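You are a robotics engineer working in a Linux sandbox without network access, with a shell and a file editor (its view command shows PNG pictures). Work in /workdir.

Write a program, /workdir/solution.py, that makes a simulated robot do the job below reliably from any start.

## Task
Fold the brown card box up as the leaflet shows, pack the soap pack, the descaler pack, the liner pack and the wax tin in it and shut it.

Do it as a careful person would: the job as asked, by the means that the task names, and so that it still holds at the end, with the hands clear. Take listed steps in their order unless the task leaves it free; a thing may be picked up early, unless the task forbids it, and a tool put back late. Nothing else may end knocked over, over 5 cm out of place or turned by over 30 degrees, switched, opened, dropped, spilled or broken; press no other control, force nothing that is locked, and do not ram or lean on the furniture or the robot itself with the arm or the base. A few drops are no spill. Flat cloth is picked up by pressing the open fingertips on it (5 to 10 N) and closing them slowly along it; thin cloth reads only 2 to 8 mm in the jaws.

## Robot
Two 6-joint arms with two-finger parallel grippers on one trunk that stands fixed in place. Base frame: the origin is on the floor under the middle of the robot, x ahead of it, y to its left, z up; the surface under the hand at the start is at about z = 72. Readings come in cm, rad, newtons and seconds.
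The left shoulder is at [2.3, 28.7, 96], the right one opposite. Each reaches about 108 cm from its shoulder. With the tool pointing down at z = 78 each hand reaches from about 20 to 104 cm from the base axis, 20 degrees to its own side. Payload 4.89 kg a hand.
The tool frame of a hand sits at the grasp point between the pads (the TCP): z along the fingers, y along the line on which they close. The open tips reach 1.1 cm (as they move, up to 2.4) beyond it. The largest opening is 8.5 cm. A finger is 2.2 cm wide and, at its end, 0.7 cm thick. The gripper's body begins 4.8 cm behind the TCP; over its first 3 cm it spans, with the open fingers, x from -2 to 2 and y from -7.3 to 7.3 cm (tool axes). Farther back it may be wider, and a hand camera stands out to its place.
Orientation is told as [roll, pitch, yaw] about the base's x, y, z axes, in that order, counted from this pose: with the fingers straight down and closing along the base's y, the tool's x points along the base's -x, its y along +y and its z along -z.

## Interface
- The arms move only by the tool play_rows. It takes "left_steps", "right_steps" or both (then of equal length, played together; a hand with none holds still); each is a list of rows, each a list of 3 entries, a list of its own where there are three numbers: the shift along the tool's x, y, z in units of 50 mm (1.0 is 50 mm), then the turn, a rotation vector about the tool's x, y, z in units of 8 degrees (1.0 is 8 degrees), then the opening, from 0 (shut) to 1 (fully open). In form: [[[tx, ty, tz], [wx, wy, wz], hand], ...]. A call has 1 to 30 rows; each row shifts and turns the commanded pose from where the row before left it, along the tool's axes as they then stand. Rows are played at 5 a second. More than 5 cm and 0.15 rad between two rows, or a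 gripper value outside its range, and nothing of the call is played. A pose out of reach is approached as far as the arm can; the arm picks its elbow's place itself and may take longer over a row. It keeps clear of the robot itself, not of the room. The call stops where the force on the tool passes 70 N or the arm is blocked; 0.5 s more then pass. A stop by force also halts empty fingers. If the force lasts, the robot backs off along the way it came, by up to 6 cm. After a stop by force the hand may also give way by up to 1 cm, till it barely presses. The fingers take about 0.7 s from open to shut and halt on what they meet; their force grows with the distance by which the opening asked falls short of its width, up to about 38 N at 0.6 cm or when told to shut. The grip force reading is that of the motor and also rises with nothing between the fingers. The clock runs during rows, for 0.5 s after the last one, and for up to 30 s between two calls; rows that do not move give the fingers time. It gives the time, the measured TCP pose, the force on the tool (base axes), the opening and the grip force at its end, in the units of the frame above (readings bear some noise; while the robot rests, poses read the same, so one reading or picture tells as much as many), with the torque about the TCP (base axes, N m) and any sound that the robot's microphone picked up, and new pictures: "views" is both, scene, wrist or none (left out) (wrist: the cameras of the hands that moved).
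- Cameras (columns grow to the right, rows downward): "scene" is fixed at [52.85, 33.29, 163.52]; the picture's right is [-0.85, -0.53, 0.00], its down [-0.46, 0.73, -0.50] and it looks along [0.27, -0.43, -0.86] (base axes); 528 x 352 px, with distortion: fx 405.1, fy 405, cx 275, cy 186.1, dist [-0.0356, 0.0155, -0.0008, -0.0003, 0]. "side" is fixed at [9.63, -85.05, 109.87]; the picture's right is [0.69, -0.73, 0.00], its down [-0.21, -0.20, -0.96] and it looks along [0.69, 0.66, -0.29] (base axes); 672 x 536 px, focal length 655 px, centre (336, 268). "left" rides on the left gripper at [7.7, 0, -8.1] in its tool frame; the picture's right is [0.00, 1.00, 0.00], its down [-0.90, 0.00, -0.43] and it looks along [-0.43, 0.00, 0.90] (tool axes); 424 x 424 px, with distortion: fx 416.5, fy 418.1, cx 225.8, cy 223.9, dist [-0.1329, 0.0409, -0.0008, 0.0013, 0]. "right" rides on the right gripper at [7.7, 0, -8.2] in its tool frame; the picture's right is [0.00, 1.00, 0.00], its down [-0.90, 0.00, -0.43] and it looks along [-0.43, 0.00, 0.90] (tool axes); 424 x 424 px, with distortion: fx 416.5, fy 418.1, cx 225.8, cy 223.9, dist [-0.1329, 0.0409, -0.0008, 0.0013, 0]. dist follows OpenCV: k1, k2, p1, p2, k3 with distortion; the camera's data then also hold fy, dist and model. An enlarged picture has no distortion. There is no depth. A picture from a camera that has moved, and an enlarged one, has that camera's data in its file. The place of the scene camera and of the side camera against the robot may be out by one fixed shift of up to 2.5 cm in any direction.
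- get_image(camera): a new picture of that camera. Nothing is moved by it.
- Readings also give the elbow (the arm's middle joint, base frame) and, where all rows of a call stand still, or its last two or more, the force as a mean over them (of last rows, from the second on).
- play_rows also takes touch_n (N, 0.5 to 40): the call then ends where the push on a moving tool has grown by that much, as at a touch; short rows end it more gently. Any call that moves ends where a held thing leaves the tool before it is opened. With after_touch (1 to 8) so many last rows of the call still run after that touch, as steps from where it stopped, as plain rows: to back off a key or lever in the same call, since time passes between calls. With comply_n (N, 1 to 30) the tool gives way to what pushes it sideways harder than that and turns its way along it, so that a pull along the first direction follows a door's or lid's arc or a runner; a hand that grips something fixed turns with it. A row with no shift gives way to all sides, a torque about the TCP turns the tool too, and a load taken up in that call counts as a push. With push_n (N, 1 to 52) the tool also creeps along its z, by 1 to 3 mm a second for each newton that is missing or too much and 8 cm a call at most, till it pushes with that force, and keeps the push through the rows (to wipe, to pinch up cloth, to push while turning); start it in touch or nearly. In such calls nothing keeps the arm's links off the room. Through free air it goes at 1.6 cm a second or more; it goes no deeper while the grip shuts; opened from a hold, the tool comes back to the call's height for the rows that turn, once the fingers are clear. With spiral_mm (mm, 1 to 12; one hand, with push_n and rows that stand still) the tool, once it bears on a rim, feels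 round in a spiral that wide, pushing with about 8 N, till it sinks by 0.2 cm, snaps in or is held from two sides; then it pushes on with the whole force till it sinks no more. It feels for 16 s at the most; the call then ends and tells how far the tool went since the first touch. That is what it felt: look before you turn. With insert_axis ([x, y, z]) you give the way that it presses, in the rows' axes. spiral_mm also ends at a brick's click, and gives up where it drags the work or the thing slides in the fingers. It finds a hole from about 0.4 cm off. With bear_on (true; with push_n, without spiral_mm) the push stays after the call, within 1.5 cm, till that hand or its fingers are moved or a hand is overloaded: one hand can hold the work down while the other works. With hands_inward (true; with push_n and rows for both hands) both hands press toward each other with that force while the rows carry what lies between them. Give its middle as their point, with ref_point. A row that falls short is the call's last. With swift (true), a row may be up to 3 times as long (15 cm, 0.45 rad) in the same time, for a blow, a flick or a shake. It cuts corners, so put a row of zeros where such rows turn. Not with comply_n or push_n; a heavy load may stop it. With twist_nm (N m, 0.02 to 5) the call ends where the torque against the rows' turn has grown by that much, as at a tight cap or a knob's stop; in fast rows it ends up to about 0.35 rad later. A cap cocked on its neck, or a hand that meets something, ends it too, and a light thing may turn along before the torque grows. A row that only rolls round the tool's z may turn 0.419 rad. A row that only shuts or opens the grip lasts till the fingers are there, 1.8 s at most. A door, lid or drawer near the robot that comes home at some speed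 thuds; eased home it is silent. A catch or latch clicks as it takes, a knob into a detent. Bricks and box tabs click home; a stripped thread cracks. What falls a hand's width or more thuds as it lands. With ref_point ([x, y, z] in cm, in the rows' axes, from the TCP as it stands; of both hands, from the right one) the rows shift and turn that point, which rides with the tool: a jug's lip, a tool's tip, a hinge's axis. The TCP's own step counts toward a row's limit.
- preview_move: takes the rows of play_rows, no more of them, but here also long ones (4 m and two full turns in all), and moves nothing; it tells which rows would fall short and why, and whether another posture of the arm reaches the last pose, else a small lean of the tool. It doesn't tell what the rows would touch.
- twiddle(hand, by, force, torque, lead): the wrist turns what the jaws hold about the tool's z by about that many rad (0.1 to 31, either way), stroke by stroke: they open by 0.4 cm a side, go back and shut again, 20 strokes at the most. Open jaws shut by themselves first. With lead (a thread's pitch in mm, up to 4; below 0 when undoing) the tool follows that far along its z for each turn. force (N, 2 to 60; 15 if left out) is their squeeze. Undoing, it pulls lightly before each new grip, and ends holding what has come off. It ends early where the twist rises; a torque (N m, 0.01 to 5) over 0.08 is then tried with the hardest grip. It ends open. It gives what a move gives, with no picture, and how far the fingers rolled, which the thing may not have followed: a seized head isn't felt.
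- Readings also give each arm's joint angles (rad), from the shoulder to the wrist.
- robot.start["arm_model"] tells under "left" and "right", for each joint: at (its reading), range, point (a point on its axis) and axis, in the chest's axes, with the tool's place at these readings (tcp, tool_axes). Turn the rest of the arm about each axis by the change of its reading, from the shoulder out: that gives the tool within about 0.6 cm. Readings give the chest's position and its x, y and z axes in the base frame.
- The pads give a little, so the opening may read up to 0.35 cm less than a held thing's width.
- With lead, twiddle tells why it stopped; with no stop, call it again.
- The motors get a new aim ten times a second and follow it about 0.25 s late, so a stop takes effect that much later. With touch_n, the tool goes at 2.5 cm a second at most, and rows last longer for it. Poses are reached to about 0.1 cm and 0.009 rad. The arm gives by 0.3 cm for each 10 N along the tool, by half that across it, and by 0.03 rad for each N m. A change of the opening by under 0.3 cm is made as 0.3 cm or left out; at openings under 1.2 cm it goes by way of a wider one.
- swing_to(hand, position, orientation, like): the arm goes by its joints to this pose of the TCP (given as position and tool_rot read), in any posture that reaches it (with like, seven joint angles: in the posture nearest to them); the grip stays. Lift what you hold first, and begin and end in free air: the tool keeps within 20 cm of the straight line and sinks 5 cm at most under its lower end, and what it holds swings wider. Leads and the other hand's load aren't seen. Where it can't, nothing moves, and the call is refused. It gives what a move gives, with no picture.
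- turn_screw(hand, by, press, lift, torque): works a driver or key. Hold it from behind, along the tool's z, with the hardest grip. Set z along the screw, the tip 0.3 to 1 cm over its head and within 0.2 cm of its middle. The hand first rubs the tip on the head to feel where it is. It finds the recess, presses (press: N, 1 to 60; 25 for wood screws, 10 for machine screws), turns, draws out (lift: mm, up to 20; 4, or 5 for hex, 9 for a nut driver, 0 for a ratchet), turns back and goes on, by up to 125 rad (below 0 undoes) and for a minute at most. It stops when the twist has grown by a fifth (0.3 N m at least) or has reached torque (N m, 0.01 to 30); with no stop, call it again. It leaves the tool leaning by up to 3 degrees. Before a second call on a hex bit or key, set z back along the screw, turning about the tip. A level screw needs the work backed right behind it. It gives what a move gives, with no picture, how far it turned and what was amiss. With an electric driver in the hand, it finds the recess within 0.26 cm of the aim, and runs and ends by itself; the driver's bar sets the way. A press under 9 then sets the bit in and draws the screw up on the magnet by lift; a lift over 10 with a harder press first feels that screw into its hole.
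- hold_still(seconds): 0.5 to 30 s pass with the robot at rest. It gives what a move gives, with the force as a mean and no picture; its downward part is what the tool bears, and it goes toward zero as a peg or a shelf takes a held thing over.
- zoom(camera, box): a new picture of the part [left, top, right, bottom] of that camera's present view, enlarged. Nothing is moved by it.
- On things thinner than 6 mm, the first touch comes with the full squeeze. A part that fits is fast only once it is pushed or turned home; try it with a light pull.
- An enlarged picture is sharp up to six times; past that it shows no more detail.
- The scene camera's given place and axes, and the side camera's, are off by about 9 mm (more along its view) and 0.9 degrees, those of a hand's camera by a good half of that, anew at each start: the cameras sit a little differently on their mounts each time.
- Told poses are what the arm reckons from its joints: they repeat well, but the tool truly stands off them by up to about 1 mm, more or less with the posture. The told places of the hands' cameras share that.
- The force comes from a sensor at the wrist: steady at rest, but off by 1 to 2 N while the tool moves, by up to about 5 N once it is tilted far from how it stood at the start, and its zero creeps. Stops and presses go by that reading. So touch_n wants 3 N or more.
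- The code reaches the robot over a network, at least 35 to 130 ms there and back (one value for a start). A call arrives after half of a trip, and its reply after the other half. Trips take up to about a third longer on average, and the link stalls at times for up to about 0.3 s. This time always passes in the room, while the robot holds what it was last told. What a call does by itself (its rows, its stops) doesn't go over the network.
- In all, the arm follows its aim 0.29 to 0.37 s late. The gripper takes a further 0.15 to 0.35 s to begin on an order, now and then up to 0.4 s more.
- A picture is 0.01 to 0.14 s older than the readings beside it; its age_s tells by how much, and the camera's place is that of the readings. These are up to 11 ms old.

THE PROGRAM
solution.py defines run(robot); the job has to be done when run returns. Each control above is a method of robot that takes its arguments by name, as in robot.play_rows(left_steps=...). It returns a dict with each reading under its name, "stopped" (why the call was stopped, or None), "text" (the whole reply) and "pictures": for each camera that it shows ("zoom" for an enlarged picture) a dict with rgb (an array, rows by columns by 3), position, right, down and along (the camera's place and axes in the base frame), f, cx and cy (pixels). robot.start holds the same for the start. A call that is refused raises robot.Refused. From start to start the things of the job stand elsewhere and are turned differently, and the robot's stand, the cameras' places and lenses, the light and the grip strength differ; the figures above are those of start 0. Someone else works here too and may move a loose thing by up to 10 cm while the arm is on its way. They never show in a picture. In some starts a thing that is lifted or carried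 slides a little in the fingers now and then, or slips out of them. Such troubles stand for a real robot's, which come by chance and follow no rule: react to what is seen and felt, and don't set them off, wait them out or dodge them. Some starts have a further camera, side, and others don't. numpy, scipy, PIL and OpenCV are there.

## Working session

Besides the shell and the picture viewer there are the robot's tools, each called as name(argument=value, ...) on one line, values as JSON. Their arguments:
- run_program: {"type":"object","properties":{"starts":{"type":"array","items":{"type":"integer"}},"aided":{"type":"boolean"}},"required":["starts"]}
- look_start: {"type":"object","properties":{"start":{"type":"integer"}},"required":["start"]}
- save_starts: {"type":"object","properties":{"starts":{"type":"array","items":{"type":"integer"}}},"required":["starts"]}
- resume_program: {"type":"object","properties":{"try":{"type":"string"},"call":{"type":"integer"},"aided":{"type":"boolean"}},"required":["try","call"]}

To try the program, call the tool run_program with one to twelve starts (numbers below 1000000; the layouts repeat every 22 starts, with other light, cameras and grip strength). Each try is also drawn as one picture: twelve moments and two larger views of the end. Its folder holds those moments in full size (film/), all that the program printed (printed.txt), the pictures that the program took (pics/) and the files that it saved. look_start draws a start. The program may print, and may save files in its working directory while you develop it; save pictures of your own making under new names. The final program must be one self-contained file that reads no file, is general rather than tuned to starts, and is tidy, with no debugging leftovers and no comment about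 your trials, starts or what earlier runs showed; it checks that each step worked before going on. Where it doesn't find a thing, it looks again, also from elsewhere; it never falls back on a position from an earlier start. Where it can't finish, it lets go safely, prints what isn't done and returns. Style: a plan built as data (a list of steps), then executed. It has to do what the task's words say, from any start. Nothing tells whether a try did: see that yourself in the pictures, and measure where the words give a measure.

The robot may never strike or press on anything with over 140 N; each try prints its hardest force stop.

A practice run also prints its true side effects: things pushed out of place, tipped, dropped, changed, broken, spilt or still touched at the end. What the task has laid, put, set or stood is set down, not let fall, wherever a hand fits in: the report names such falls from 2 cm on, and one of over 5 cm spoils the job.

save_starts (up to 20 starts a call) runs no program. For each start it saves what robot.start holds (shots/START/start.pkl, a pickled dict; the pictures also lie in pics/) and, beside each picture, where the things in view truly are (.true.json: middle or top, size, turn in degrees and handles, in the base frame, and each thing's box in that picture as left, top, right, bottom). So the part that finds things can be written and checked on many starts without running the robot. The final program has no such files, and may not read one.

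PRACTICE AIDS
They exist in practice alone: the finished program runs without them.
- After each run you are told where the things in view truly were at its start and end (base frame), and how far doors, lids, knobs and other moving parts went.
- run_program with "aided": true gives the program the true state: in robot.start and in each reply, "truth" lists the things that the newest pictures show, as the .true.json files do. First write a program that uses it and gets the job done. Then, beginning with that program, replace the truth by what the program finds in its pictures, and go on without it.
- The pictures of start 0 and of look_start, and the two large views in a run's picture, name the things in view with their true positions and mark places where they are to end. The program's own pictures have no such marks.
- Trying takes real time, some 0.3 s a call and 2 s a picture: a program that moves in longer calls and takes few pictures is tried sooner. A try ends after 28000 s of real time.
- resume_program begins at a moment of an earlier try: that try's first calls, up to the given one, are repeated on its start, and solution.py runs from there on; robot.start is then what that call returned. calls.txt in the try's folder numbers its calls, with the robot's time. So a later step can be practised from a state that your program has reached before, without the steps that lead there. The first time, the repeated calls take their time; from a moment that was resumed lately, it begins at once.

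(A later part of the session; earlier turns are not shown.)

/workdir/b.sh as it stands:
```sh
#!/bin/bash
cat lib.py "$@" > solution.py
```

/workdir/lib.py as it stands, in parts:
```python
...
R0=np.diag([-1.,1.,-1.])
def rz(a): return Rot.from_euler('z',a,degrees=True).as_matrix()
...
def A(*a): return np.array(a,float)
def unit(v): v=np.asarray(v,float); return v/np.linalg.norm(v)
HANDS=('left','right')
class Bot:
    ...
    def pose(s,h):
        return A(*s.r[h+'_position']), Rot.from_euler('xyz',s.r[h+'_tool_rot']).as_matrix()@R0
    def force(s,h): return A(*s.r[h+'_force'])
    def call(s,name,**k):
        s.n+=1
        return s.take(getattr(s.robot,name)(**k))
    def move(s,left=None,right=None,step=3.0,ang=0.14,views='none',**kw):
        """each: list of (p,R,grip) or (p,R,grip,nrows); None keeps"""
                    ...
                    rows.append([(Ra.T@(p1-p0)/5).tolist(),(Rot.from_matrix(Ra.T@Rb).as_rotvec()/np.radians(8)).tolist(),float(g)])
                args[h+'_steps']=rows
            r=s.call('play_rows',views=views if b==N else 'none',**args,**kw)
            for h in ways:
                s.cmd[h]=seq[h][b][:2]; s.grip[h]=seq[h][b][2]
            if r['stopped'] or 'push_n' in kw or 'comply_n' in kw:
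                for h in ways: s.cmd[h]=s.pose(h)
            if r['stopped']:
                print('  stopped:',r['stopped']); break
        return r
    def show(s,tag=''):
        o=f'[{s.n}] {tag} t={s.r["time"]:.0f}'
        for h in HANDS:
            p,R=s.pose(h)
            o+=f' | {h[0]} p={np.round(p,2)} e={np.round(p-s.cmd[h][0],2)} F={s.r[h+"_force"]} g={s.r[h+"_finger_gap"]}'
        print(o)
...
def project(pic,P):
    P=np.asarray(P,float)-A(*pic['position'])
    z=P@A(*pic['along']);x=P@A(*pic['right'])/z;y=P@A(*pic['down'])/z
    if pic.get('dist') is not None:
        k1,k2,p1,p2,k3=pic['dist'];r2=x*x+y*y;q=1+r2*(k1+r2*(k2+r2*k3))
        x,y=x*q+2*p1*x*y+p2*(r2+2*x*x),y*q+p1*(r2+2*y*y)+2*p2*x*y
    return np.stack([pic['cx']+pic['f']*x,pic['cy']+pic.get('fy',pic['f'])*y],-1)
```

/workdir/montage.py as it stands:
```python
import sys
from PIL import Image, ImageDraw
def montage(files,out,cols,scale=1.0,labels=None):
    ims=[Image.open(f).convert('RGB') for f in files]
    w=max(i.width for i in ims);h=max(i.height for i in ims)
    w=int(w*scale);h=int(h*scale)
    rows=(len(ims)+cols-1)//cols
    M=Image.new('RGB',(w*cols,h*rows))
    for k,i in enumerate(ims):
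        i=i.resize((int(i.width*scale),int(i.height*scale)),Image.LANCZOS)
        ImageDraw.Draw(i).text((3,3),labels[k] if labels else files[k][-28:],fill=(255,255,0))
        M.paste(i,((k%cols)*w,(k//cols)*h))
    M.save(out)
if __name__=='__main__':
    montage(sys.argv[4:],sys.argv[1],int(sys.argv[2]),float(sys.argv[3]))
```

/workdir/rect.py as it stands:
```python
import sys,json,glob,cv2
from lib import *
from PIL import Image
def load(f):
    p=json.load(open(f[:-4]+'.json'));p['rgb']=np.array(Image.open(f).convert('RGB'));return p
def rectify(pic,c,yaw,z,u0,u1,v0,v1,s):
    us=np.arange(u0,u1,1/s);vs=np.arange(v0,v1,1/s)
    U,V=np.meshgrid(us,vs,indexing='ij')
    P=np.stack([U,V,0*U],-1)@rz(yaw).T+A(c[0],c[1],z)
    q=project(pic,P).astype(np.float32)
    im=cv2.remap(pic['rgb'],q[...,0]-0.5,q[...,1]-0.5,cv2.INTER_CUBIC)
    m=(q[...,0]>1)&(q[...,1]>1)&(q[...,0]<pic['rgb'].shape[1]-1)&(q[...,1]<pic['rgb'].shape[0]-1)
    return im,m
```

View /workdir/v/a.png

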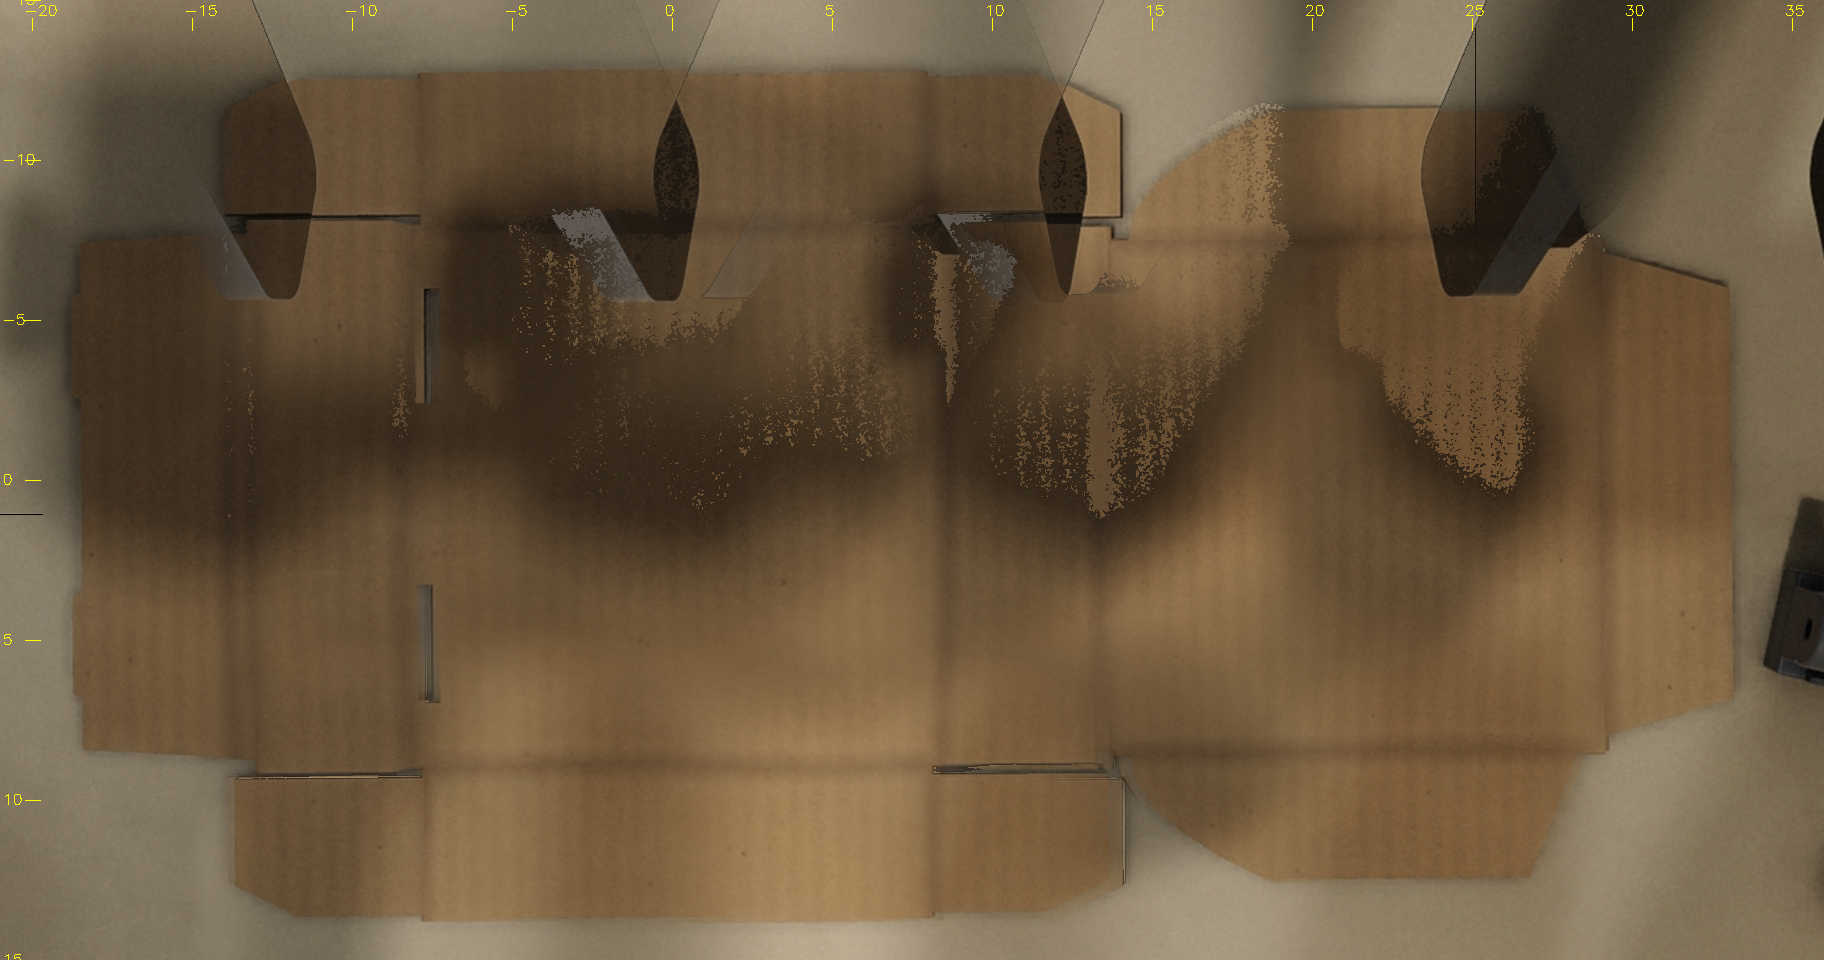

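```bash
cd /workdir; cat >> lib.py <<'E'
def zoom_at(b,cam,P,half):
    pic=b.robot.start['pictures'][cam] if cam in b.robot.start.get('pictures',{}) else b.cams.setdefault(cam,None) or b.call('get_image',camera=cam)['pictures'][cam]
    b.cams[cam]=pic
    q=project(pic,P);d=(A(*P)-A(*pic['position']))@A(*pic['along']);h=half*pic['f']/d
    H,W=pic['rgb'].shape[:2]
    return b.call('zoom',camera=cam,box=[max(0,q[0]-h),max(0,q[1]-h*H/W),min(W,q[0]+h),min(H,q[1]+h*H/W)])
Bot.cams={}
E
cat > e1.py <<'E'
def run(robot):
    b=Bot(robot)
    pic=robot.start['pictures']['side']
    al=A(*pic['along']);az=np.degrees(np.arctan2(al[1],al[0]))
    p=A(50,-46,98)
    for yaw,g in [(az,1),(az,0.5),(az,0),(az-90,0)]:
        b.move(right=[(p,rz(yaw)@R0,g),(None,None,g,6)]);b.show()
        zoom_at(b,'side',p+A(0,0,9),17)
        zoom_at(b,'side',p+A(0,0,2),8)
    print(b.r['text'])
E
./b.sh e1.py
```

```text
(no output)
```

run_program(starts=[0])

```text
start 0: the program ran to its end; ended at 14 s after 12 calls; force stops 0; side effects: none; picture: runs/005_start0/film.png
truly, at the start (base frame, cm): brown card box middle [74.9, -30.8, 72.1], turned -167.0 degrees; soap pack middle [94.6, -8.9, 73.0], turned -178.0 degrees; brown card box inside top [74.9, -31.0, 72.3], turned -167.0 degrees; descaler pack middle [78.9, 8.4, 72.9], turned -95.0 degrees; liner pack middle [63.4, 17.0, 73.0], turned 164.0 degrees; wax tin middle [91.1, 12.2, 72.9], turned -28.0 degrees; brown card box right side middle [64.1, -33.3, 72.1], turned to 0.0 degrees (shut 90.0, open 0.0); brown card box right front ear middle [61.6, -22.6, 72.1], turned to -0.0 degrees (shut 90.0, open 0.0); lift rod middle [73.4, 34.7, 82.8], turned -90.0 degrees; brown card box right back ear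 middle [66.5, -43.9, 72.1], turned to 0.0 degrees (shut 90.0, open 0.0); brown card box front wall middle [72.5, -20.2, 72.1], turned to -0.0 degrees (shut 90.0, open 0.0); brown card box back wall middle [77.4, -41.4, 72.1], turned to -0.0 degrees (shut 90.0, open 0.0); brown card box wall top middle [71.8, -17.5, 72.1], turned to -0.0 degrees (shut 90.0, open 0.0); brown card box inner wall middle [71.2, -14.8, 72.1], turned to 0.0 degrees (shut 90.0, open 0.0); brown card box right lid wing middle [69.9, -54.1, 72.1], turned to 0.0 degrees (shut 90.0, open 0.0); yellow tray middle [54.6, 37.0, 73.4], turned -90.0 degrees
truly, at the end (base frame, cm): brown card box middle [74.9, -30.8, 72.1], turned -167.0 degrees; soap pack middle [94.6, -8.9, 73.0], turned -178.0 degrees; brown card box inside top [74.9, -31.0, 72.3], turned -167.0 degrees; descaler pack middle [78.9, 8.4, 72.9], turned -95.0 degrees; liner pack middle [63.4, 17.0, 73.0], turned 164.0 degrees; wax tin middle [91.1, 12.2, 72.9], turned -28.0 degrees; brown card box right back ear middle [66.5, -43.9, 72.1], turned to 0.0 degrees (shut 90.0, open 0.0); brown card box right side middle [64.1, -33.3, 72.1], turned to 0.0 degrees (shut 90.0, open 0.0); brown card box right lid wing middle [69.9, -54.1, 72.1], turned to 0.0 degrees (shut 90.0, open 0.0); lift rod middle [73.4, 34.7, 82.8], turned -90.0 degrees; brown card box right front ear middle [61.6, -22.6, 72.1], turned to -0.0 degrees (shut 90.0, open 0.0); brown card box back wall middle [77.4, -41.4, 72.1], turned to -0.0 degrees (shut 90.0, open 0.0); yellow tray middle [54.6, 37.0, 73.4], turned -90.0 degrees; brown card box lid middle [79.7, -51.5, 72.1], turned to 0.0 degrees (shut 90.0, open 0.0); cloth clip middle [71.3, -70.0, 73.0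], turned -90.0 degrees; rod stand middle [73.3, 34.5, 75.0], turned -90.0 degrees
truly, parts that move: brown card box right side turns from 90 (shut) to 0 (open) degrees: 0 at the start, 0 to 0 on the way, 0 at the end; brown card box right front ear turns from 90 (shut) to 0 (open) degrees: -0 at the start, -0 to -0 on the way, -0 at the end; brown card box right back ear turns from 90 (shut) to 0 (open) degrees: 0 at the start, 0 to 0 on the way, 0 at the end; brown card box front wall turns from 90 (shut) to 0 (open) degrees: -0 at the start, -0 to -0 on the way, -0 at the end; brown card box back wall turns from 90 (shut) to 0 (open) degrees: -0 at the start, -0 to -0 on the way, -0 at the end; brown card box wall top turns from 90 (shut) to 0 (open) degrees: -0 at the start, -0 to -0 on the way, -0 at the end; brown card box inner wall turns from 90 (shut) to 0 (open) degrees: 0 at the start, 0 to 0 on the way, 0 at the end; brown card box right lid wing turns from 90 (shut) to 0 (open) degrees: 0 at the start, 0 to 0 on the way, 0 at the end
[1]  t=3 | l p=[ 54.08  14.71 105.39] e=[-0.01  0.03  0.  ] F=[0.0, 0.1, 0.0] g=8.52 | r p=[ 50.   -45.96  97.98] e=[ 0.    0.04 -0.02] F=[-0.2, 0.6, -0.2] g=8.52
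[4]  t=6 | l p=[ 54.08  14.7  105.38] e=[-0.01  0.02 -0.01] F=[0.3, 0.2, 0.1] g=8.52 | r p=[ 50.   -45.96  97.98] e=[ 0.    0.04 -0.02] F=[-0.1, 0.4, -0.2] g=4.32
[7]  t=9 | l p=[ 54.08  14.7  105.39] e=[-0.01  0.02  0.  ] F=[0.1, 0.1, -0.1] g=8.52 | r p=[ 50.   -45.96  97.98] e=[ 0.    0.04 -0.02] F=[-0.3, 0.5, 0.0] g=0.0
[10]  t=14 | l p=[ 54.08  14.7  105.39] e=[-0.01  0.02  0.  ] F=[0.0, 0.3, 0.2] g=8.52 | r p=[ 50.01 -45.97  98.  ] e=[0.01 0.03 0.  ] F=[0.6, 0.0, -0.7] g=0.0
time: 13.9
left_position: [54.08, 14.7, 105.39]
left_tool_rot: [0.0, 0.0, 0.0]
left_force: [0.0, 0.3, 0.2]
left_mean force: [0.13, 0.04, 0.05]
left_moment: [-0.04, 0.01, 0.0]
left_finger_gap: 8.52
left_gripper_force: 0.0
left_joint angles: [0.271, 0.127, 0.0, 1.663, 1.791, 1.571, 0.271]
left_elbow: [11.0, 39.9, 138.19]
right_position: [50.01, -45.97, 98.0]
right_tool_rot: [-0.002, -0.003, -0.811]
right_force: [0.6, 0.0, -0.7]
right_mean force: [0.52, 0.27, -0.6]
right_moment: [0.02, 0.07, 0.0]
right_finger_gap: 0.0
right_gripper_force: 30.4
right_joint angles: [-0.396, -0.086, 0.0, 2.08, 1.998, 1.573, 0.415]
right_elbow: [2.91, -39.99, 138.3]
right joints allow a turn about the tool's z of: [2.618, -3.316]
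chest position: [-0.01, -0.0, 96.02]
chest axes: [[1.0, 0.0, 0.0], [0.0, 1.0, 0.0], [0.0, 0.0, 1.0]]
```

```bash
cd /workdir; python3 - <<'E'
from rect import *
from montage import montage
fs=sorted(glob.glob('runs/005_start0/pics/*zoom.png'))
pic=load(fs[0]);al=A(*pic['along']);az=np.degrees(np.arctan2(al[1],al[0]))
pic0=load('runs/005_start0/pics/000_side.png');al=A(*pic0['along']);az=np.degrees(np.arctan2(al[1],al[0]))
outs=[]
for k,f in enumerate(fs):
    p=load(f);im=(255*(p['rgb']/255.)**0.5).astype(np.uint8).copy()
    c=A(50,-45.96,98);e=rz(az)@A(0,1,0)
    for a in range(-10,11,2):
        for z in range(-2,24,2):
            q=project(p,c+e*a+A(0,0,z));cv2.circle(im,(int(q[0]),int(q[1])),2,(255,0,0) if a==0 or z==0 else (255,255,0),-1)
    Image.fromarray(im).save(f'v/t{k}.png');outs.append(f'v/t{k}.png')
montage([outs[i] for i in (0,4,6,1,5,7)],'v/a.png',3,0.9)
E
```

```text
(no output)
```

View /workdir/v/a.png

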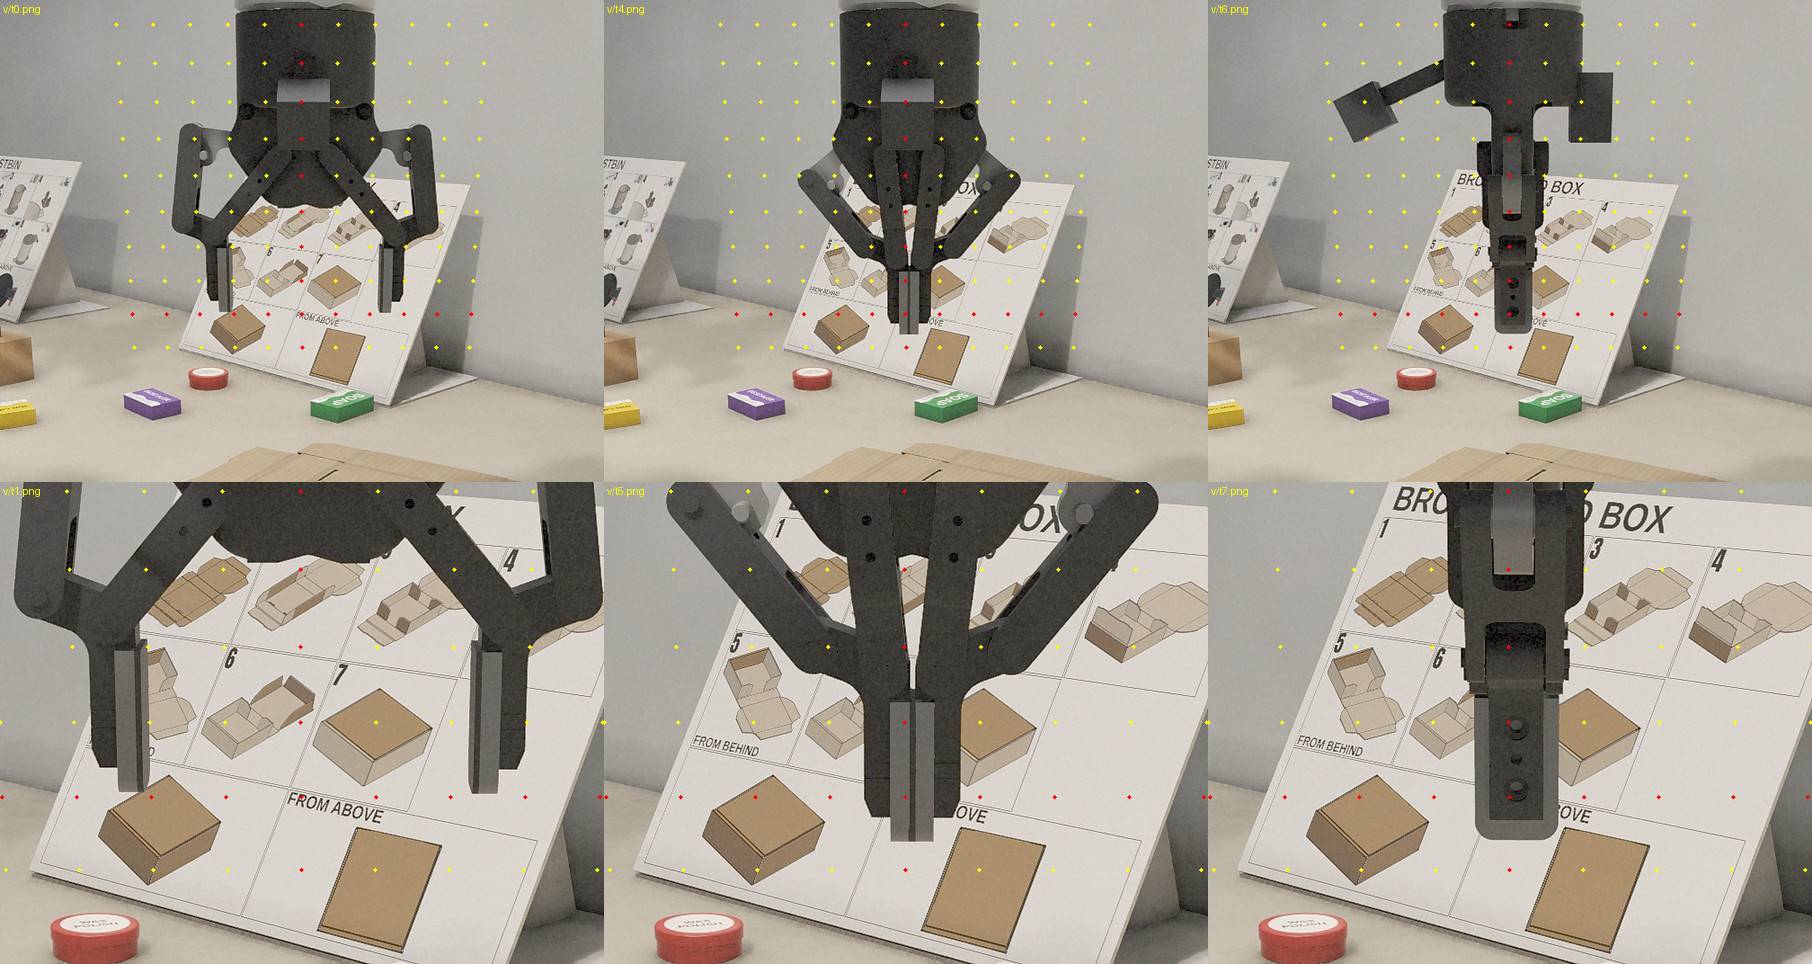

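```bash
cd /workdir; cat >> lib.py <<'E'
def frame(z,x):
    z=unit(z);x=np.asarray(x,float);x=unit(x-z*(x@z));return np.stack([x,np.cross(z,x),z],1)
def tipz(g): return float(np.interp(g,[0,.25,.5,.75,1],[2.4,2.35,2.15,1.75,1.1]))
class Box:
    def __init__(s,c,yaw): s.c=A(c[0],c[1],72.0);s.yaw=yaw;s.B=rz(yaw)
    def P(s,u,v,z): return s.c+s.B@A(u,v,z)
    def inv(s,p): return s.B.T@(p-s.c)
    def tip(s,p,Rb,g=0,off=(0,0,0),n=1):
        """pose that puts the tip point (+off in tool axes) at box point p; Rb tool axes in box frame"""
        R=s.B@Rb
        return (s.P(*p)-R@(A(0,0,tipz(g))+A(*off)),R,g,n)
def truth_box(b):
    return Box(b.T['box']['centre'],b.T['box']['yaw'])
def look(b,*cams):
    for c in cams or ('side',): b.call('get_image',camera=c)
def st(b,X,tag=''):
    o=f'[{b.n}] {tag}'
    for h in HANDS:
        p,R=b.pose(h);g=b.r[h+'_finger_gap']
        o+=f' |{h[0]} tip={np.round(X.inv(p+R[:,2]*tipz(g/8.5)),2)} F={np.round(X.B.T@b.force(h),1)} g={g}'
    o+=' '+' '.join(f'{"".join(w[0] for w in k.split())}={t["now"]:.0f}' for k,t in sorted(b.T.items()) if 'now' in t and abs(t['now'])>0.5)
    print(o,np.round(X.inv(A(*b.T['box']['centre'])),1),b.T['box']['yaw'],b.T['box']['tilt'])
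np.set_printoptions(suppress=True)
E
cat > e1.py <<'E'
def run(robot):
    b=Bot(robot);X=truth_box(b)
    RL=frame([0,np.sin(.6),-np.cos(.6)],[0,-1,0])
    RR=frame([0,0,-1],[1,0,0])
    b.move(left=X.tip((2,-5,12),RL),right=X.tip((15.5,3,12),RR));st(b,X)
    b.move(left=X.tip((2,-5,1.5),RL),right=X.tip((15.5,3,1.0),RR));st(b,X)
    b.move(left=X.tip((2,-5,0),RL),step=0.1,touch_n=12);st(b,X,'hold')
    b.move(right=X.tip((15.5,3,-.5),RR),step=0.1,touch_n=4);st(b,X,'table')
    z=X.inv(b.pose('right')[0])[2]-2.4
    b.move(right=X.tip((15.5,3,z+.15),RR));st(b,X,'up')
    b.move(right=X.tip((13.5,3,z+.15),RR),step=0.05,touch_n=4,views='both');st(b,X,'edge')
    u=X.inv(b.pose('right')[0])[0]-1.1
    L=u-8.6
    for a in [3,6,10,15,20,30,45,60,75,90]:
        b.move(right=X.tip((8.6+L*np.cos(np.radians(a))+1.1,3,z+.15+L*np.sin(np.radians(a))*(1 if a<45 else .8)),RR),step=0.15,views='wrist');st(b,X,f'a={a}')
        if a in(10,30,90): zoom_at(b,'side',X.P(10,0,2),14)
    b.move(right=X.tip((15,3,5),RR),step=0.5,views='wrist');st(b,X,'away')
    b.move(right=X.tip((15,3,5),RR,n=25),step=0.5,views='wrist');st(b,X,'away')
    zoom_at(b,'side',X.P(10,0,2),14)
E
./b.sh e1.py
```

```text
(no output)
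```

run_program(starts=[5], aided=true)

```text
start 5: the program ran to its end; ended at 48 s after 23 calls; force stops 0; side effects: refill box is still touched; picture: runs/006_start5/film.png
truly, at the start (base frame, cm): brown card box middle [74.7, -9.5, 72.1], turned 164.0 degrees; soap pack middle [77.5, 20.5, 73.0], turned -8.0 degrees; brown card box inside top [74.7, -9.6, 72.3], turned 164.0 degrees; descaler pack middle [76.7, 40.3, 72.9], turned 112.0 degrees; liner pack middle [92.8, 26.4, 73.0], turned -61.0 degrees; wax tin middle [63.1, 17.7, 72.9], turned -90.0 degrees; brown card box right side middle [64.0, -6.5, 72.1], turned to 0.0 degrees (shut 90.0, open 0.0); brown card box right back ear middle [61.1, -16.9, 72.1], turned to 0.0 degrees (shut 90.0, open 0.0); brown card box right front ear middle [67.0, 4.1, 72.1], turned to -0.0 degrees (shut 90.0, open 0.0); lift rod middle [73.5, 54.7, 82.8], turned -90.0 degrees; brown card box back wall middle [71.8, -20.0, 72.1], turned to -0.0 degrees (shut 90.0, open 0.0); brown card box right lid wing middle [59.2, -27.5, 72.1], turned to 0.0 degrees (shut 90.0, open 0.0); yellow tray middle [54.6, 57.0, 73.4], turned -90.0 degrees; brown card box front wall middle [77.7, 1.0, 72.1], turned to -0.0 degrees (shut 90.0, open 0.0); brown card box wall top middle [78.4, 3.7, 72.1], turned to -0.0 degrees (shut 90.0, open 0.0); brown card box lid middle [69.0, -29.9, 72.1], turned to 0.0 degrees (shut 90.0, open 0.0)
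truly, at the end (base frame, cm): brown card box middle [75.8, -9.8, 72.2], turned 164.0 degrees; soap pack middle [77.5, 20.5, 73.0], turned -8.0 degrees; brown card box inside top [75.7, -10.0, 72.3], turned 164.0 degrees; descaler pack middle [76.7, 40.3, 72.9], turned 112.0 degrees; liner pack middle [92.8, 26.4, 73.0], turned -61.0 degrees; wax tin middle [63.1, 17.7, 72.9], turned -90.0 degrees; brown card box front wall middle [78.8, 0.6, 72.1], turned to -0.0 degrees (shut 90.0, open 0.0); brown card box wall top middle [79.6, 3.3, 72.1], turned to 0.0 degrees (shut 90.0, open 0.0); brown card box right side middle [65.1, -6.7, 72.1], turned to -0.0 degrees (shut 90.0, open 0.0); brown card box right front ear middle [68.1, 3.8, 72.2], turned to 0.0 degrees (shut 90.0, open 0.0); brown card box inner wall middle [80.3, 6.0, 72.1], turned to 0.0 degrees (shut 90.0, open 0.0); brown card box right back ear middle [62.1, -17.1, 72.2], turned to 0.0 degrees (shut 90.0, open 0.0); brown card box left front ear middle [89.5, -2.3, 72.1], turned to 0.0 degrees (shut 90.0, open 0.0); brown card box left side middle [86.5, -12.9, 72.1], turned to -0.0 degrees (shut 90.0, open 0.0); brown card box back wall middle [72.8, -20.3, 72.1], turned to -0.0 degrees (shut 90.0, open 0.0); brown card box right lid wing middle [60.1, -27.7, 72.1], turned to 0.0 degrees (shut 90.0, open 0.0)
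truly, parts that move: brown card box right side turns from 90 (shut) to 0 (open) degrees: 0 at the start, 0 to 0 on the way, -0 at the end; brown card box right back ear turns from 90 (shut) to 0 (open) degrees: 0 at the start, 0 to 0 on the way, 0 at the end; brown card box right front ear turns from 90 (shut) to 0 (open) degrees: -0 at the start, -0 to -0 on the way, 0 at the end; brown card box back wall turns from 90 (shut) to 0 (open) degrees: -0 at the start, -0 to -0 on the way, -0 at the end; brown card box right lid wing turns from 90 (shut) to 0 (open) degrees: 0 at the start, 0 to 0 on the way, 0 at the end; brown card box front wall turns from 90 (shut) to 0 (open) degrees: -0 at the start, -0 to -0 on the way, -0 at the end; brown card box wall top turns from 90 (shut) to 0 (open) degrees: -0 at the start, -0 to -0 on the way, 0 at the end; brown card box lid turns from 90 (shut) to 0 (open) degrees: 0 at the start, 0 to 0 on the way, 0 at the end
 changed by as much as was asked; the commanded pose now lies on the row's line, as far along as the tool got
[3] hold |l tip=[ 2.02 -5.    0.96] F=[-1.  -0.1 -1. ] g=0.0 |r tip=[15.49  3.03  0.93] F=[-0.2  0.2  0.5] g=0.0  [0.  0.  0.2] 164.0 0
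  stopped: stopped in row 12 (right hand): the force on the tool changed by as much as was asked; the commanded pose now lies on the row's line, as far along as the tool got
[4] table |l tip=[ 2.03 -5.    0.97] F=[-1.  -0.2 -2. ] g=0.0 |r tip=[15.49  3.   -0.01] F=[-0.6  0.3  0.9] g=0.0  [0.  0.  0.2] 164.0 0
[5] up |l tip=[ 2.03 -5.    0.97] F=[-0.8 -0.1 -2.3] g=0.0 |r tip=[15.48  3.02  0.09] F=[-0.5  0.2  0.3] g=0.0  [0.  0.  0.2] 164.0 0
[7] edge |l tip=[ 2.02 -5.    0.97] F=[-0.9 -0.2 -2. ] g=0.0 |r tip=[13.5   3.05  0.09] F=[ 0.4 -0.2 -0.2] g=0.0  [-1.1 -0.   0.2] 164.0 0
[8] a=3 |l tip=[ 2.02 -5.    0.97] F=[-1.  -0.3 -2.2] g=0.0 |r tip=[13.53  3.04  0.31] F=[0.3 0.1 0. ] g=0.0  [-1.1 -0.   0.2] 164.0 0
[9] a=6 |l tip=[ 2.02 -5.    0.97] F=[-0.7 -0.3 -2.5] g=0.0 |r tip=[13.47  2.95  0.53] F=[ 0.1  0.2 -0.1] g=0.0  [-1.1 -0.   0.2] 164.0 0
[10] a=10 |l tip=[ 2.02 -5.    0.97] F=[-0.9 -0.2 -2.3] g=0.0 |r tip=[13.46  2.98  0.74] F=[ 0.5  0.5 -0.4] g=0.0  [-1.1 -0.   0.2] 164.0 0
[12] a=15 |l tip=[ 2.02 -5.    0.97] F=[-1.  -0.5 -2.4] g=0.0 |r tip=[13.4   3.04  1.07] F=[ 0.2  0.2 -0.4] g=0.0  [-1.1 -0.   0.2] 164.0 0
[13] a=20 |l tip=[ 2.02 -5.    0.97] F=[-0.9 -0.1 -2.4] g=0.0 |r tip=[13.29  2.94  1.48] F=[-0.2  0.1 -0.7] g=0.0  [-1.1 -0.   0.2] 164.0 0
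[14] a=30 |l tip=[ 2.02 -5.    0.97] F=[-1.  -0.1 -2.4] g=0.0 |r tip=[12.96  3.05  2.05] F=[ 0.2  0.3 -0.7] g=0.0  [-1.1 -0.   0.2] 164.0 0
[16] a=45 |l tip=[ 2.02 -5.    0.97] F=[-0.9 -0.2 -2.3] g=0.0 |r tip=[12.36  3.02  2.28] F=[ 0.6  0.2 -0.4] g=0.0  [-1.1 -0.   0.2] 164.0 0
[17] a=60 |l tip=[ 2.02 -5.    0.97] F=[-1.  -0.3 -2.1] g=0.0 |r tip=[11.64  3.04  2.76] F=[ 0.3 -0.2 -0.2] g=0.0  [-1.1 -0.   0.2] 164.0 0
[18] a=75 |l tip=[ 2.02 -5.    0.97] F=[-1.1 -0.3 -2.3] g=0.0 |r tip=[10.69  3.05  3.06] F=[ 0.4  0.  -0.3] g=0.0  [-1.1 -0.   0.2] 164.0 0
[19] a=90 |l tip=[ 2.02 -5.    0.97] F=[-1.1 -0.3 -2.3] g=0.0 |r tip=[9.77 3.05 3.11] F=[ 0.6 -0.2  0.1] g=0.0  [-1.1 -0.   0.2] 164.0 0
[21] away |l tip=[ 2.02 -5.    0.97] F=[-0.9 -0.4 -2.2] g=0.0 |r tip=[15.    2.98  4.89] F=[-0.5 -0.1  0. ] g=0.0  [-1.1 -0.   0.2] 164.0 0
[22] away |l tip=[ 2.02 -5.    0.97] F=[-1.  -0.3 -2.3] g=0.0 |r tip=[14.98  2.99  4.9 ] F=[-0.7 -0.   0.2] g=0.0  [-1.1 -0.   0.2] 164.0 0
```

```bash
cd /workdir; head -5 runs/006_start5/printed.txt | cut -c1-300; ls runs/006_start5/pics/*.png | tr '\n' ' '; python3 montage.py v/a.png 2 1 $(ls runs/006_start5/pics/*zoom.png | head -1) $(ls runs/006_start5/pics/*scene.png | tail -1)
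```

```text
[1]  |l tip=[ 2.05 -4.99 12.01] F=[-0.9 -0.1 -2.5] g=0.0 |r tip=[15.49  3.06 11.95] F=[-0.1  0.3  0.2] g=0.0  [0.  0.  0.1] 164.0 0
[2]  |l tip=[ 2.02 -4.98  1.54] F=[-1.  -0.2 -2.5] g=0.0 |r tip=[15.49  3.03  0.92] F=[0.  0.  0.1] g=0.0  [0.  0.  0.1] 164.0 0
  stopped: stopped in row 14 (left hand): the force on the tool changed by as much as was asked; the commanded pose now lies on the row's line, as far along as the tool got
[3] hold |l tip=[ 2.02 -5.    0.96] F=[-1.  -0.1 -1. ] g=0.0 |r tip=[15.49  3.03  0.93] F=[-0.2  0.2  0.5] g=0.0  [0.  0.  0.2] 164.0 0
  stopped: stopped in row 12 (right hand): the force on the tool changed by as much as was asked; the commanded pose now lies on the row's line, as far along as the tool got
runs/006_start5/pics/000_left.png runs/006_start5/pics/000_right.png runs/006_start5/pics/000_scene.png runs/006_start5/pics/000_side.png runs/006_start5/pics/010_right.png runs/006_start5/pics/010_scene.png runs/006_start5/pics/011_right.png runs/006_start5/pics/012_right.png runs/006_start5/pics/013_right.png runs/006_start5/pics/014_zoom.png runs/006_start5/pics/015_right.png runs/006_start5/pics/017_right.png runs/006_start5/pics/018_right.png runs/006_start5/pics/019_zoom.png runs/006_start5/pics/020_right.png runs/006_start5/pics/021_right.png runs/006_start5/pics/023_right.png runs/006_start5/pics/024_right.png runs/006_start5/pics/025_zoom.png runs/006_start5/pics/026_right.png runs/006_start5/pics/028_right.png runs/006_start5/pics/030_zoom.png 
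```

View /workdir/v/a.png

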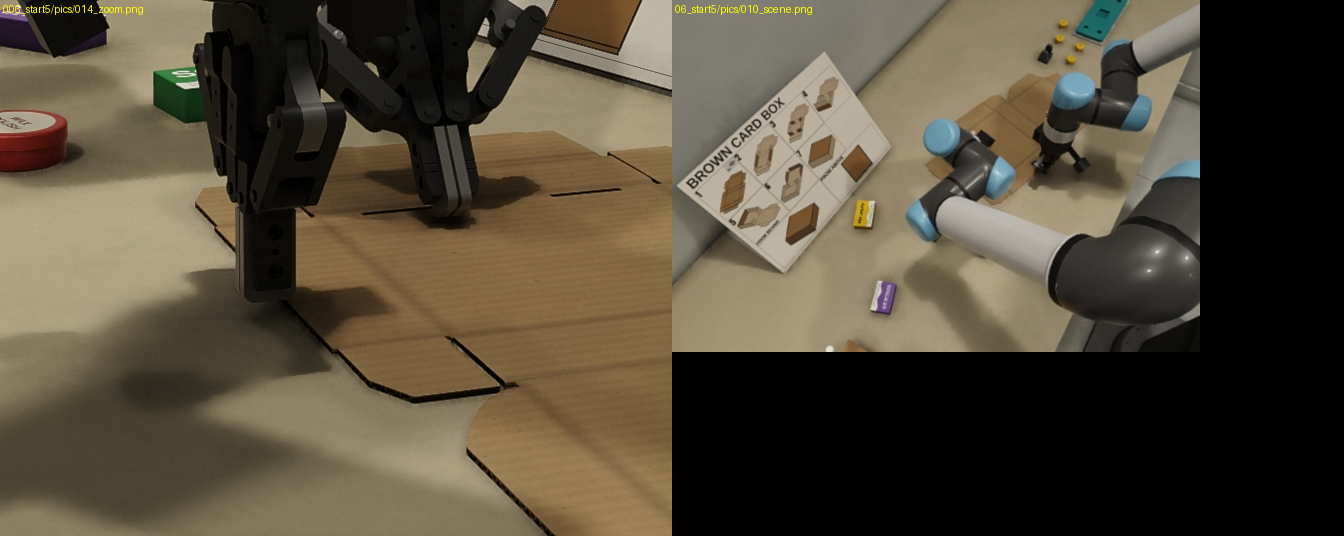

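```bash
cd /workdir; sed -i "s/print('  stopped:',r\['stopped'\]); break/print('  stopped:',r['stopped'][11:70]); break/" lib.py; cat > e1.py <<'E'
def run(robot):
    b=Bot(robot);X=truth_box(b)
    RL=frame([0,np.sin(.6),-np.cos(.6)],[0,-1,0])
    RR=frame([0,0,-1],[1,0,0])
    b.move(left=X.tip((2,-5,12),RL),right=X.tip((15.5,3,12),RR))
    b.move(left=X.tip((2,-5,1.5),RL),right=X.tip((15.5,3,1.0),RR))
    b.move(left=X.tip((2,-5,0.45),RL),right=X.tip((15.5,3,.08),RR),step=0.2);st(b,X,'hold')
    b.move(right=X.tip((14.3,3,.08),RR),step=0.2,views='both');st(b,X,'edge')
    L=14.3-1.1-8.6
    for a in [3,6,10,15,20,30,45,60,75,90]:
        b.move(right=X.tip((8.6+L*np.cos(np.radians(a))+1.1,3,.08+L*np.sin(np.radians(a))*(1 if a<45 else .8)),RR),step=0.15,views='wrist');st(b,X,f'a={a}')
        if a in(10,30,90): zoom_at(b,'side',X.P(10,0,2),14)
    b.move(right=X.tip((15,3,5),RR),step=0.5,views='wrist');st(b,X,'away')
    b.move(right=X.tip((15,3,5),RR,n=25),step=0.5,views='wrist');st(b,X,'away')
    zoom_at(b,'side',X.P(10,0,2),14)
E
./b.sh e1.py
```

```text
(no output)
```

run_program(starts=[5], aided=true)

```text
start 5: the program ran to its end; ended at 36 s after 20 calls; force stops 0; side effects: refill box is still touched; picture: runs/007_start5/film.png
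truly, at the start (base frame, cm): brown card box middle [74.7, -9.5, 72.1], turned 164.0 degrees; soap pack middle [77.5, 20.5, 73.0], turned -8.0 degrees; brown card box inside top [74.7, -9.6, 72.3], turned 164.0 degrees; descaler pack middle [76.7, 40.3, 72.9], turned 112.0 degrees; liner pack middle [92.8, 26.4, 73.0], turned -61.0 degrees; wax tin middle [63.1, 17.7, 72.9], turned -90.0 degrees; brown card box right side middle [64.0, -6.5, 72.1], turned to 0.0 degrees (shut 90.0, open 0.0); brown card box right back ear middle [61.1, -16.9, 72.1], turned to 0.0 degrees (shut 90.0, open 0.0); brown card box right front ear middle [67.0, 4.1, 72.1], turned to -0.0 degrees (shut 90.0, open 0.0); lift rod middle [73.5, 54.7, 82.8], turned -90.0 degrees; brown card box back wall middle [71.8, -20.0, 72.1], turned to -0.0 degrees (shut 90.0, open 0.0); brown card box right lid wing middle [59.2, -27.5, 72.1], turned to 0.0 degrees (shut 90.0, open 0.0); yellow tray middle [54.6, 57.0, 73.4], turned -90.0 degrees; brown card box front wall middle [77.7, 1.0, 72.1], turned to -0.0 degrees (shut 90.0, open 0.0); brown card box wall top middle [78.4, 3.7, 72.1], turned to -0.0 degrees (shut 90.0, open 0.0); brown card box lid middle [69.0, -29.9, 72.1], turned to 0.0 degrees (shut 90.0, open 0.0)
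truly, at the end (base frame, cm): brown card box middle [74.9, -9.5, 72.1], turned 165.0 degrees; soap pack middle [77.5, 20.5, 73.0], turned -8.0 degrees; brown card box inside top [74.9, -9.6, 72.3], turned 165.0 degrees; descaler pack middle [76.7, 40.3, 72.9], turned 112.0 degrees; liner pack middle [92.8, 26.4, 73.0], turned -61.0 degrees; wax tin middle [63.1, 17.7, 72.9], turned -90.0 degrees; brown card box front wall middle [77.8, 1.0, 72.1], turned to 0.0 degrees (shut 90.0, open 0.0); brown card box wall top middle [78.5, 3.7, 72.1], turned to -0.0 degrees (shut 90.0, open 0.0); brown card box right side middle [64.2, -6.6, 72.2], turned to 0.3 degrees (shut 90.0, open 0.0); brown card box right front ear middle [67.1, 4.0, 72.2], turned to -0.0 degrees (shut 90.0, open 0.0); brown card box inner wall middle [79.2, 6.4, 72.1], turned to -0.0 degrees (shut 90.0, open 0.0); brown card box right back ear middle [61.4, -17.1, 72.2], turned to 0.0 degrees (shut 90.0, open 0.0); brown card box left front ear middle [88.5, -1.7, 72.2], turned to -0.0 degrees (shut 90.0, open 0.0); brown card box left side middle [85.7, -12.4, 72.2], turned to 0.0 degrees (shut 90.0, open 0.0); brown card box back wall middle [72.1, -20.0, 72.1], turned to -0.0 degrees (shut 90.0, open 0.0); brown card box right lid wing middle [59.6, -27.7, 72.1], turned to 0.0 degrees (shut 90.0, open 0.0)
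truly, parts that move: brown card box right side turns from 90 (shut) to 0 (open) degrees: 0 at the start, 0 to 0.3 on the way, 0.3 at the end; brown card box right back ear turns from 90 (shut) to 0 (open) degrees: 0 at the start, 0 to 0 on the way, 0 at the end; brown card box right front ear turns from 90 (shut) to 0 (open) degrees: -0 at the start, -0 to -0 on the way, -0 at the end; brown card box back wall turns from 90 (shut) to 0 (open) degrees: -0 at the start, -0 to -0 on the way, -0 at the end; brown card box right lid wing turns from 90 (shut) to 0 (open) degrees: 0 at the start, 0 to 0 on the way, 0 at the end; brown card box front wall turns from 90 (shut) to 0 (open) degrees: -0 at the start, -0 to -0 on the way, 0 at the end; brown card box wall top turns from 90 (shut) to 0 (open) degrees: -0 at the start, -0 to -0 on the way, -0 at the end; brown card box lid turns from 90 (shut) to 0 (open) degrees: 0 at the start, 0 to 0 on the way, 0 at the end
[3] hold |l tip=[ 2.01 -4.98  0.94] F=[2.3 0.3 7.1] g=0.0 |r tip=[15.51  2.99  0.01] F=[ 0.3  0.1 -0.1] g=0.0  [0.  0.  0.1] 164.0 0
[4] edge |l tip=[ 1.91 -5.04  0.92] F=[-0.  -0.2  6.7] g=0.0 |r tip=[14.39  3.06  0.08] F=[3.2 0.9 0.4] g=0.0  [-0.2 -0.1  0.1] 165.0 0
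[5] a=3 |l tip=[ 1.9  -5.04  0.92] F=[-0.7 -0.1  6.3] g=0.0 |r tip=[14.37  3.08  0.24] F=[ 3.1  0.2 -0.1] g=0.0  [-0.2 -0.1  0.1] 165.0 0
[6] a=6 |l tip=[ 1.9  -5.04  0.92] F=[-0.4 -0.2  6.8] g=0.0 |r tip=[14.29  2.98  0.58] F=[0.2 0.2 0. ] g=0.0  [-0.2 -0.1  0.1] 165.0 0
[7] a=10 |l tip=[ 1.9  -5.04  0.92] F=[-0.4 -0.1  6.5] g=0.0 |r tip=[14.3   3.01  0.81] F=[-0.4  0.1 -0.1] g=0.0  [-0.2 -0.1  0.1] 165.0 0
[9] a=15 |l tip=[ 1.9  -5.04  0.92] F=[-0.4 -0.2  6.6] g=0.0 |r tip=[14.2   3.01  1.23] F=[-0.1  0.3 -0.3] g=0.0  [-0.2 -0.1  0.1] 165.0 0
[10] a=20 |l tip=[ 1.9  -5.04  0.92] F=[-0.5 -0.1  6.8] g=0.0 |r tip=[14.01  2.96  1.64] F=[ 0.  -0.1 -0.3] g=0.0  [-0.2 -0.1  0.1] 165.0 0
[11] a=30 |l tip=[ 1.9  -5.04  0.92] F=[-0.5 -0.4  6.6] g=0.0 |r tip=[13.71  3.05  2.32] F=[ 0.2  0.5 -0.1] g=0.0  [-0.2 -0.1  0.1] 165.0 0
[13] a=45 |l tip=[ 1.9  -5.04  0.92] F=[-0.5 -0.3  6.8] g=0.0 |r tip=[12.93  2.99  2.66] F=[0.2 0.2 0.2] g=0.0  [-0.2 -0.1  0.1] 165.0 0
[14] a=60 |l tip=[ 1.9  -5.04  0.92] F=[-0.6 -0.3  6.4] g=0.0 |r tip=[11.99  2.98  3.22] F=[ 0.1 -0.3  0. ] g=0.0  [-0.2 -0.1  0.1] 165.0 0
[15] a=75 |l tip=[ 1.9  -5.04  0.92] F=[-0.5 -0.2  6.8] g=0.0 |r tip=[10.84  3.02  3.64] F=[ 0.1  0.  -0.1] g=0.0  [-0.2 -0.1  0.1] 165.0 0
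[16] a=90 |l tip=[ 1.9  -5.04  0.92] F=[-0.6 -0.2  6.6] g=0.0 |r tip=[9.72 2.98 3.74] F=[ 0.1  0.2 -0.1] g=0.0  [-0.2 -0.1  0.1] 165.0 0
[18] away |l tip=[ 1.9  -5.04  0.92] F=[-0.6 -0.2  6.6] g=0.0 |r tip=[15.    3.04  4.97] F=[-0.3  0.2 -0.2] g=0.0  [-0.2 -0.1  0.1] 165.0 0
[19] away |l tip=[ 1.9  -5.04  0.92] F=[-0.4 -0.1  6.7] g=0.0 |r tip=[14.98  3.04  4.98] F=[-0.3  0.3 -0.2] g=0.0  [-0.2 -0.1  0.1] 165.0 0
```

```bash
cd /workdir; cat > e1.py <<'E'
def mf(b,X,h): return X.B.T@A(*b.r[h+'_mean force'])
def run(robot):
    b=Bot(robot);X=truth_box(b)
    RL=frame([0,np.sin(.6),-np.cos(.6)],[0,-1,0])
    RR=frame([0,0,-1],[1,0,0])
    b.move(left=X.tip((2,-5,12),RL),right=X.tip((15.5,3,12),RR))
    b.move(left=X.tip((2,-5,1.5),RL))
    b.move(left=X.tip((2,-5,-0.2),RL),step=0.2);st(b,X,'hold')
    t=np.radians(8)
    for name,R,g,off,z0 in [('x',RR,0,(-1.1,0,0),.05),('y',frame([0,0,-1],[0,1,0]),0,(0,-.65,0),.05),('in',frame([np.sin(t)*-1,0,-np.cos(t)],[0,1,0]),1,(0,4.26,0),.15),('in2',frame([np.sin(t),0,-np.cos(t)],[0,1,0]),1,(0,4.26,0),.15)]:
        if name=='in':continue
        v=-1
        b.move(right=X.tip((14.5,v,3),R,g,off));
        b.move(right=[X.tip((14.5,v,z0),R,g,off),(None,None,None,3)],step=0.4);F0=mf(b,X,'right');st(b,X,name)
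        u=13.5
        for k in range(10):
            b.move(right=[X.tip((u,v,z0),R,g,off),(None,None,None,3)],step=0.2);F=mf(b,X,'right')-F0
            print('   in',round(u,2),np.round(F,1))
            if F[0]>8:break
            u-=.15
        for k in range(1,8):
            b.move(right=[X.tip((u-.002*k*k,v,z0+.1*k),R,g,off),(None,None,None,3)],step=0.1,views='wrist');F=mf(b,X,'right')-F0
            print('   up',k,np.round(F,1),b.T['right side']['now'])
        st(b,X)
        zoom_at(b,'side',X.P(12,0,1),7)
        b.move(right=X.tip((14.5,v,3),R,g,off),step=.5)
E
./b.sh e1.py
```

```text
(no output)
```

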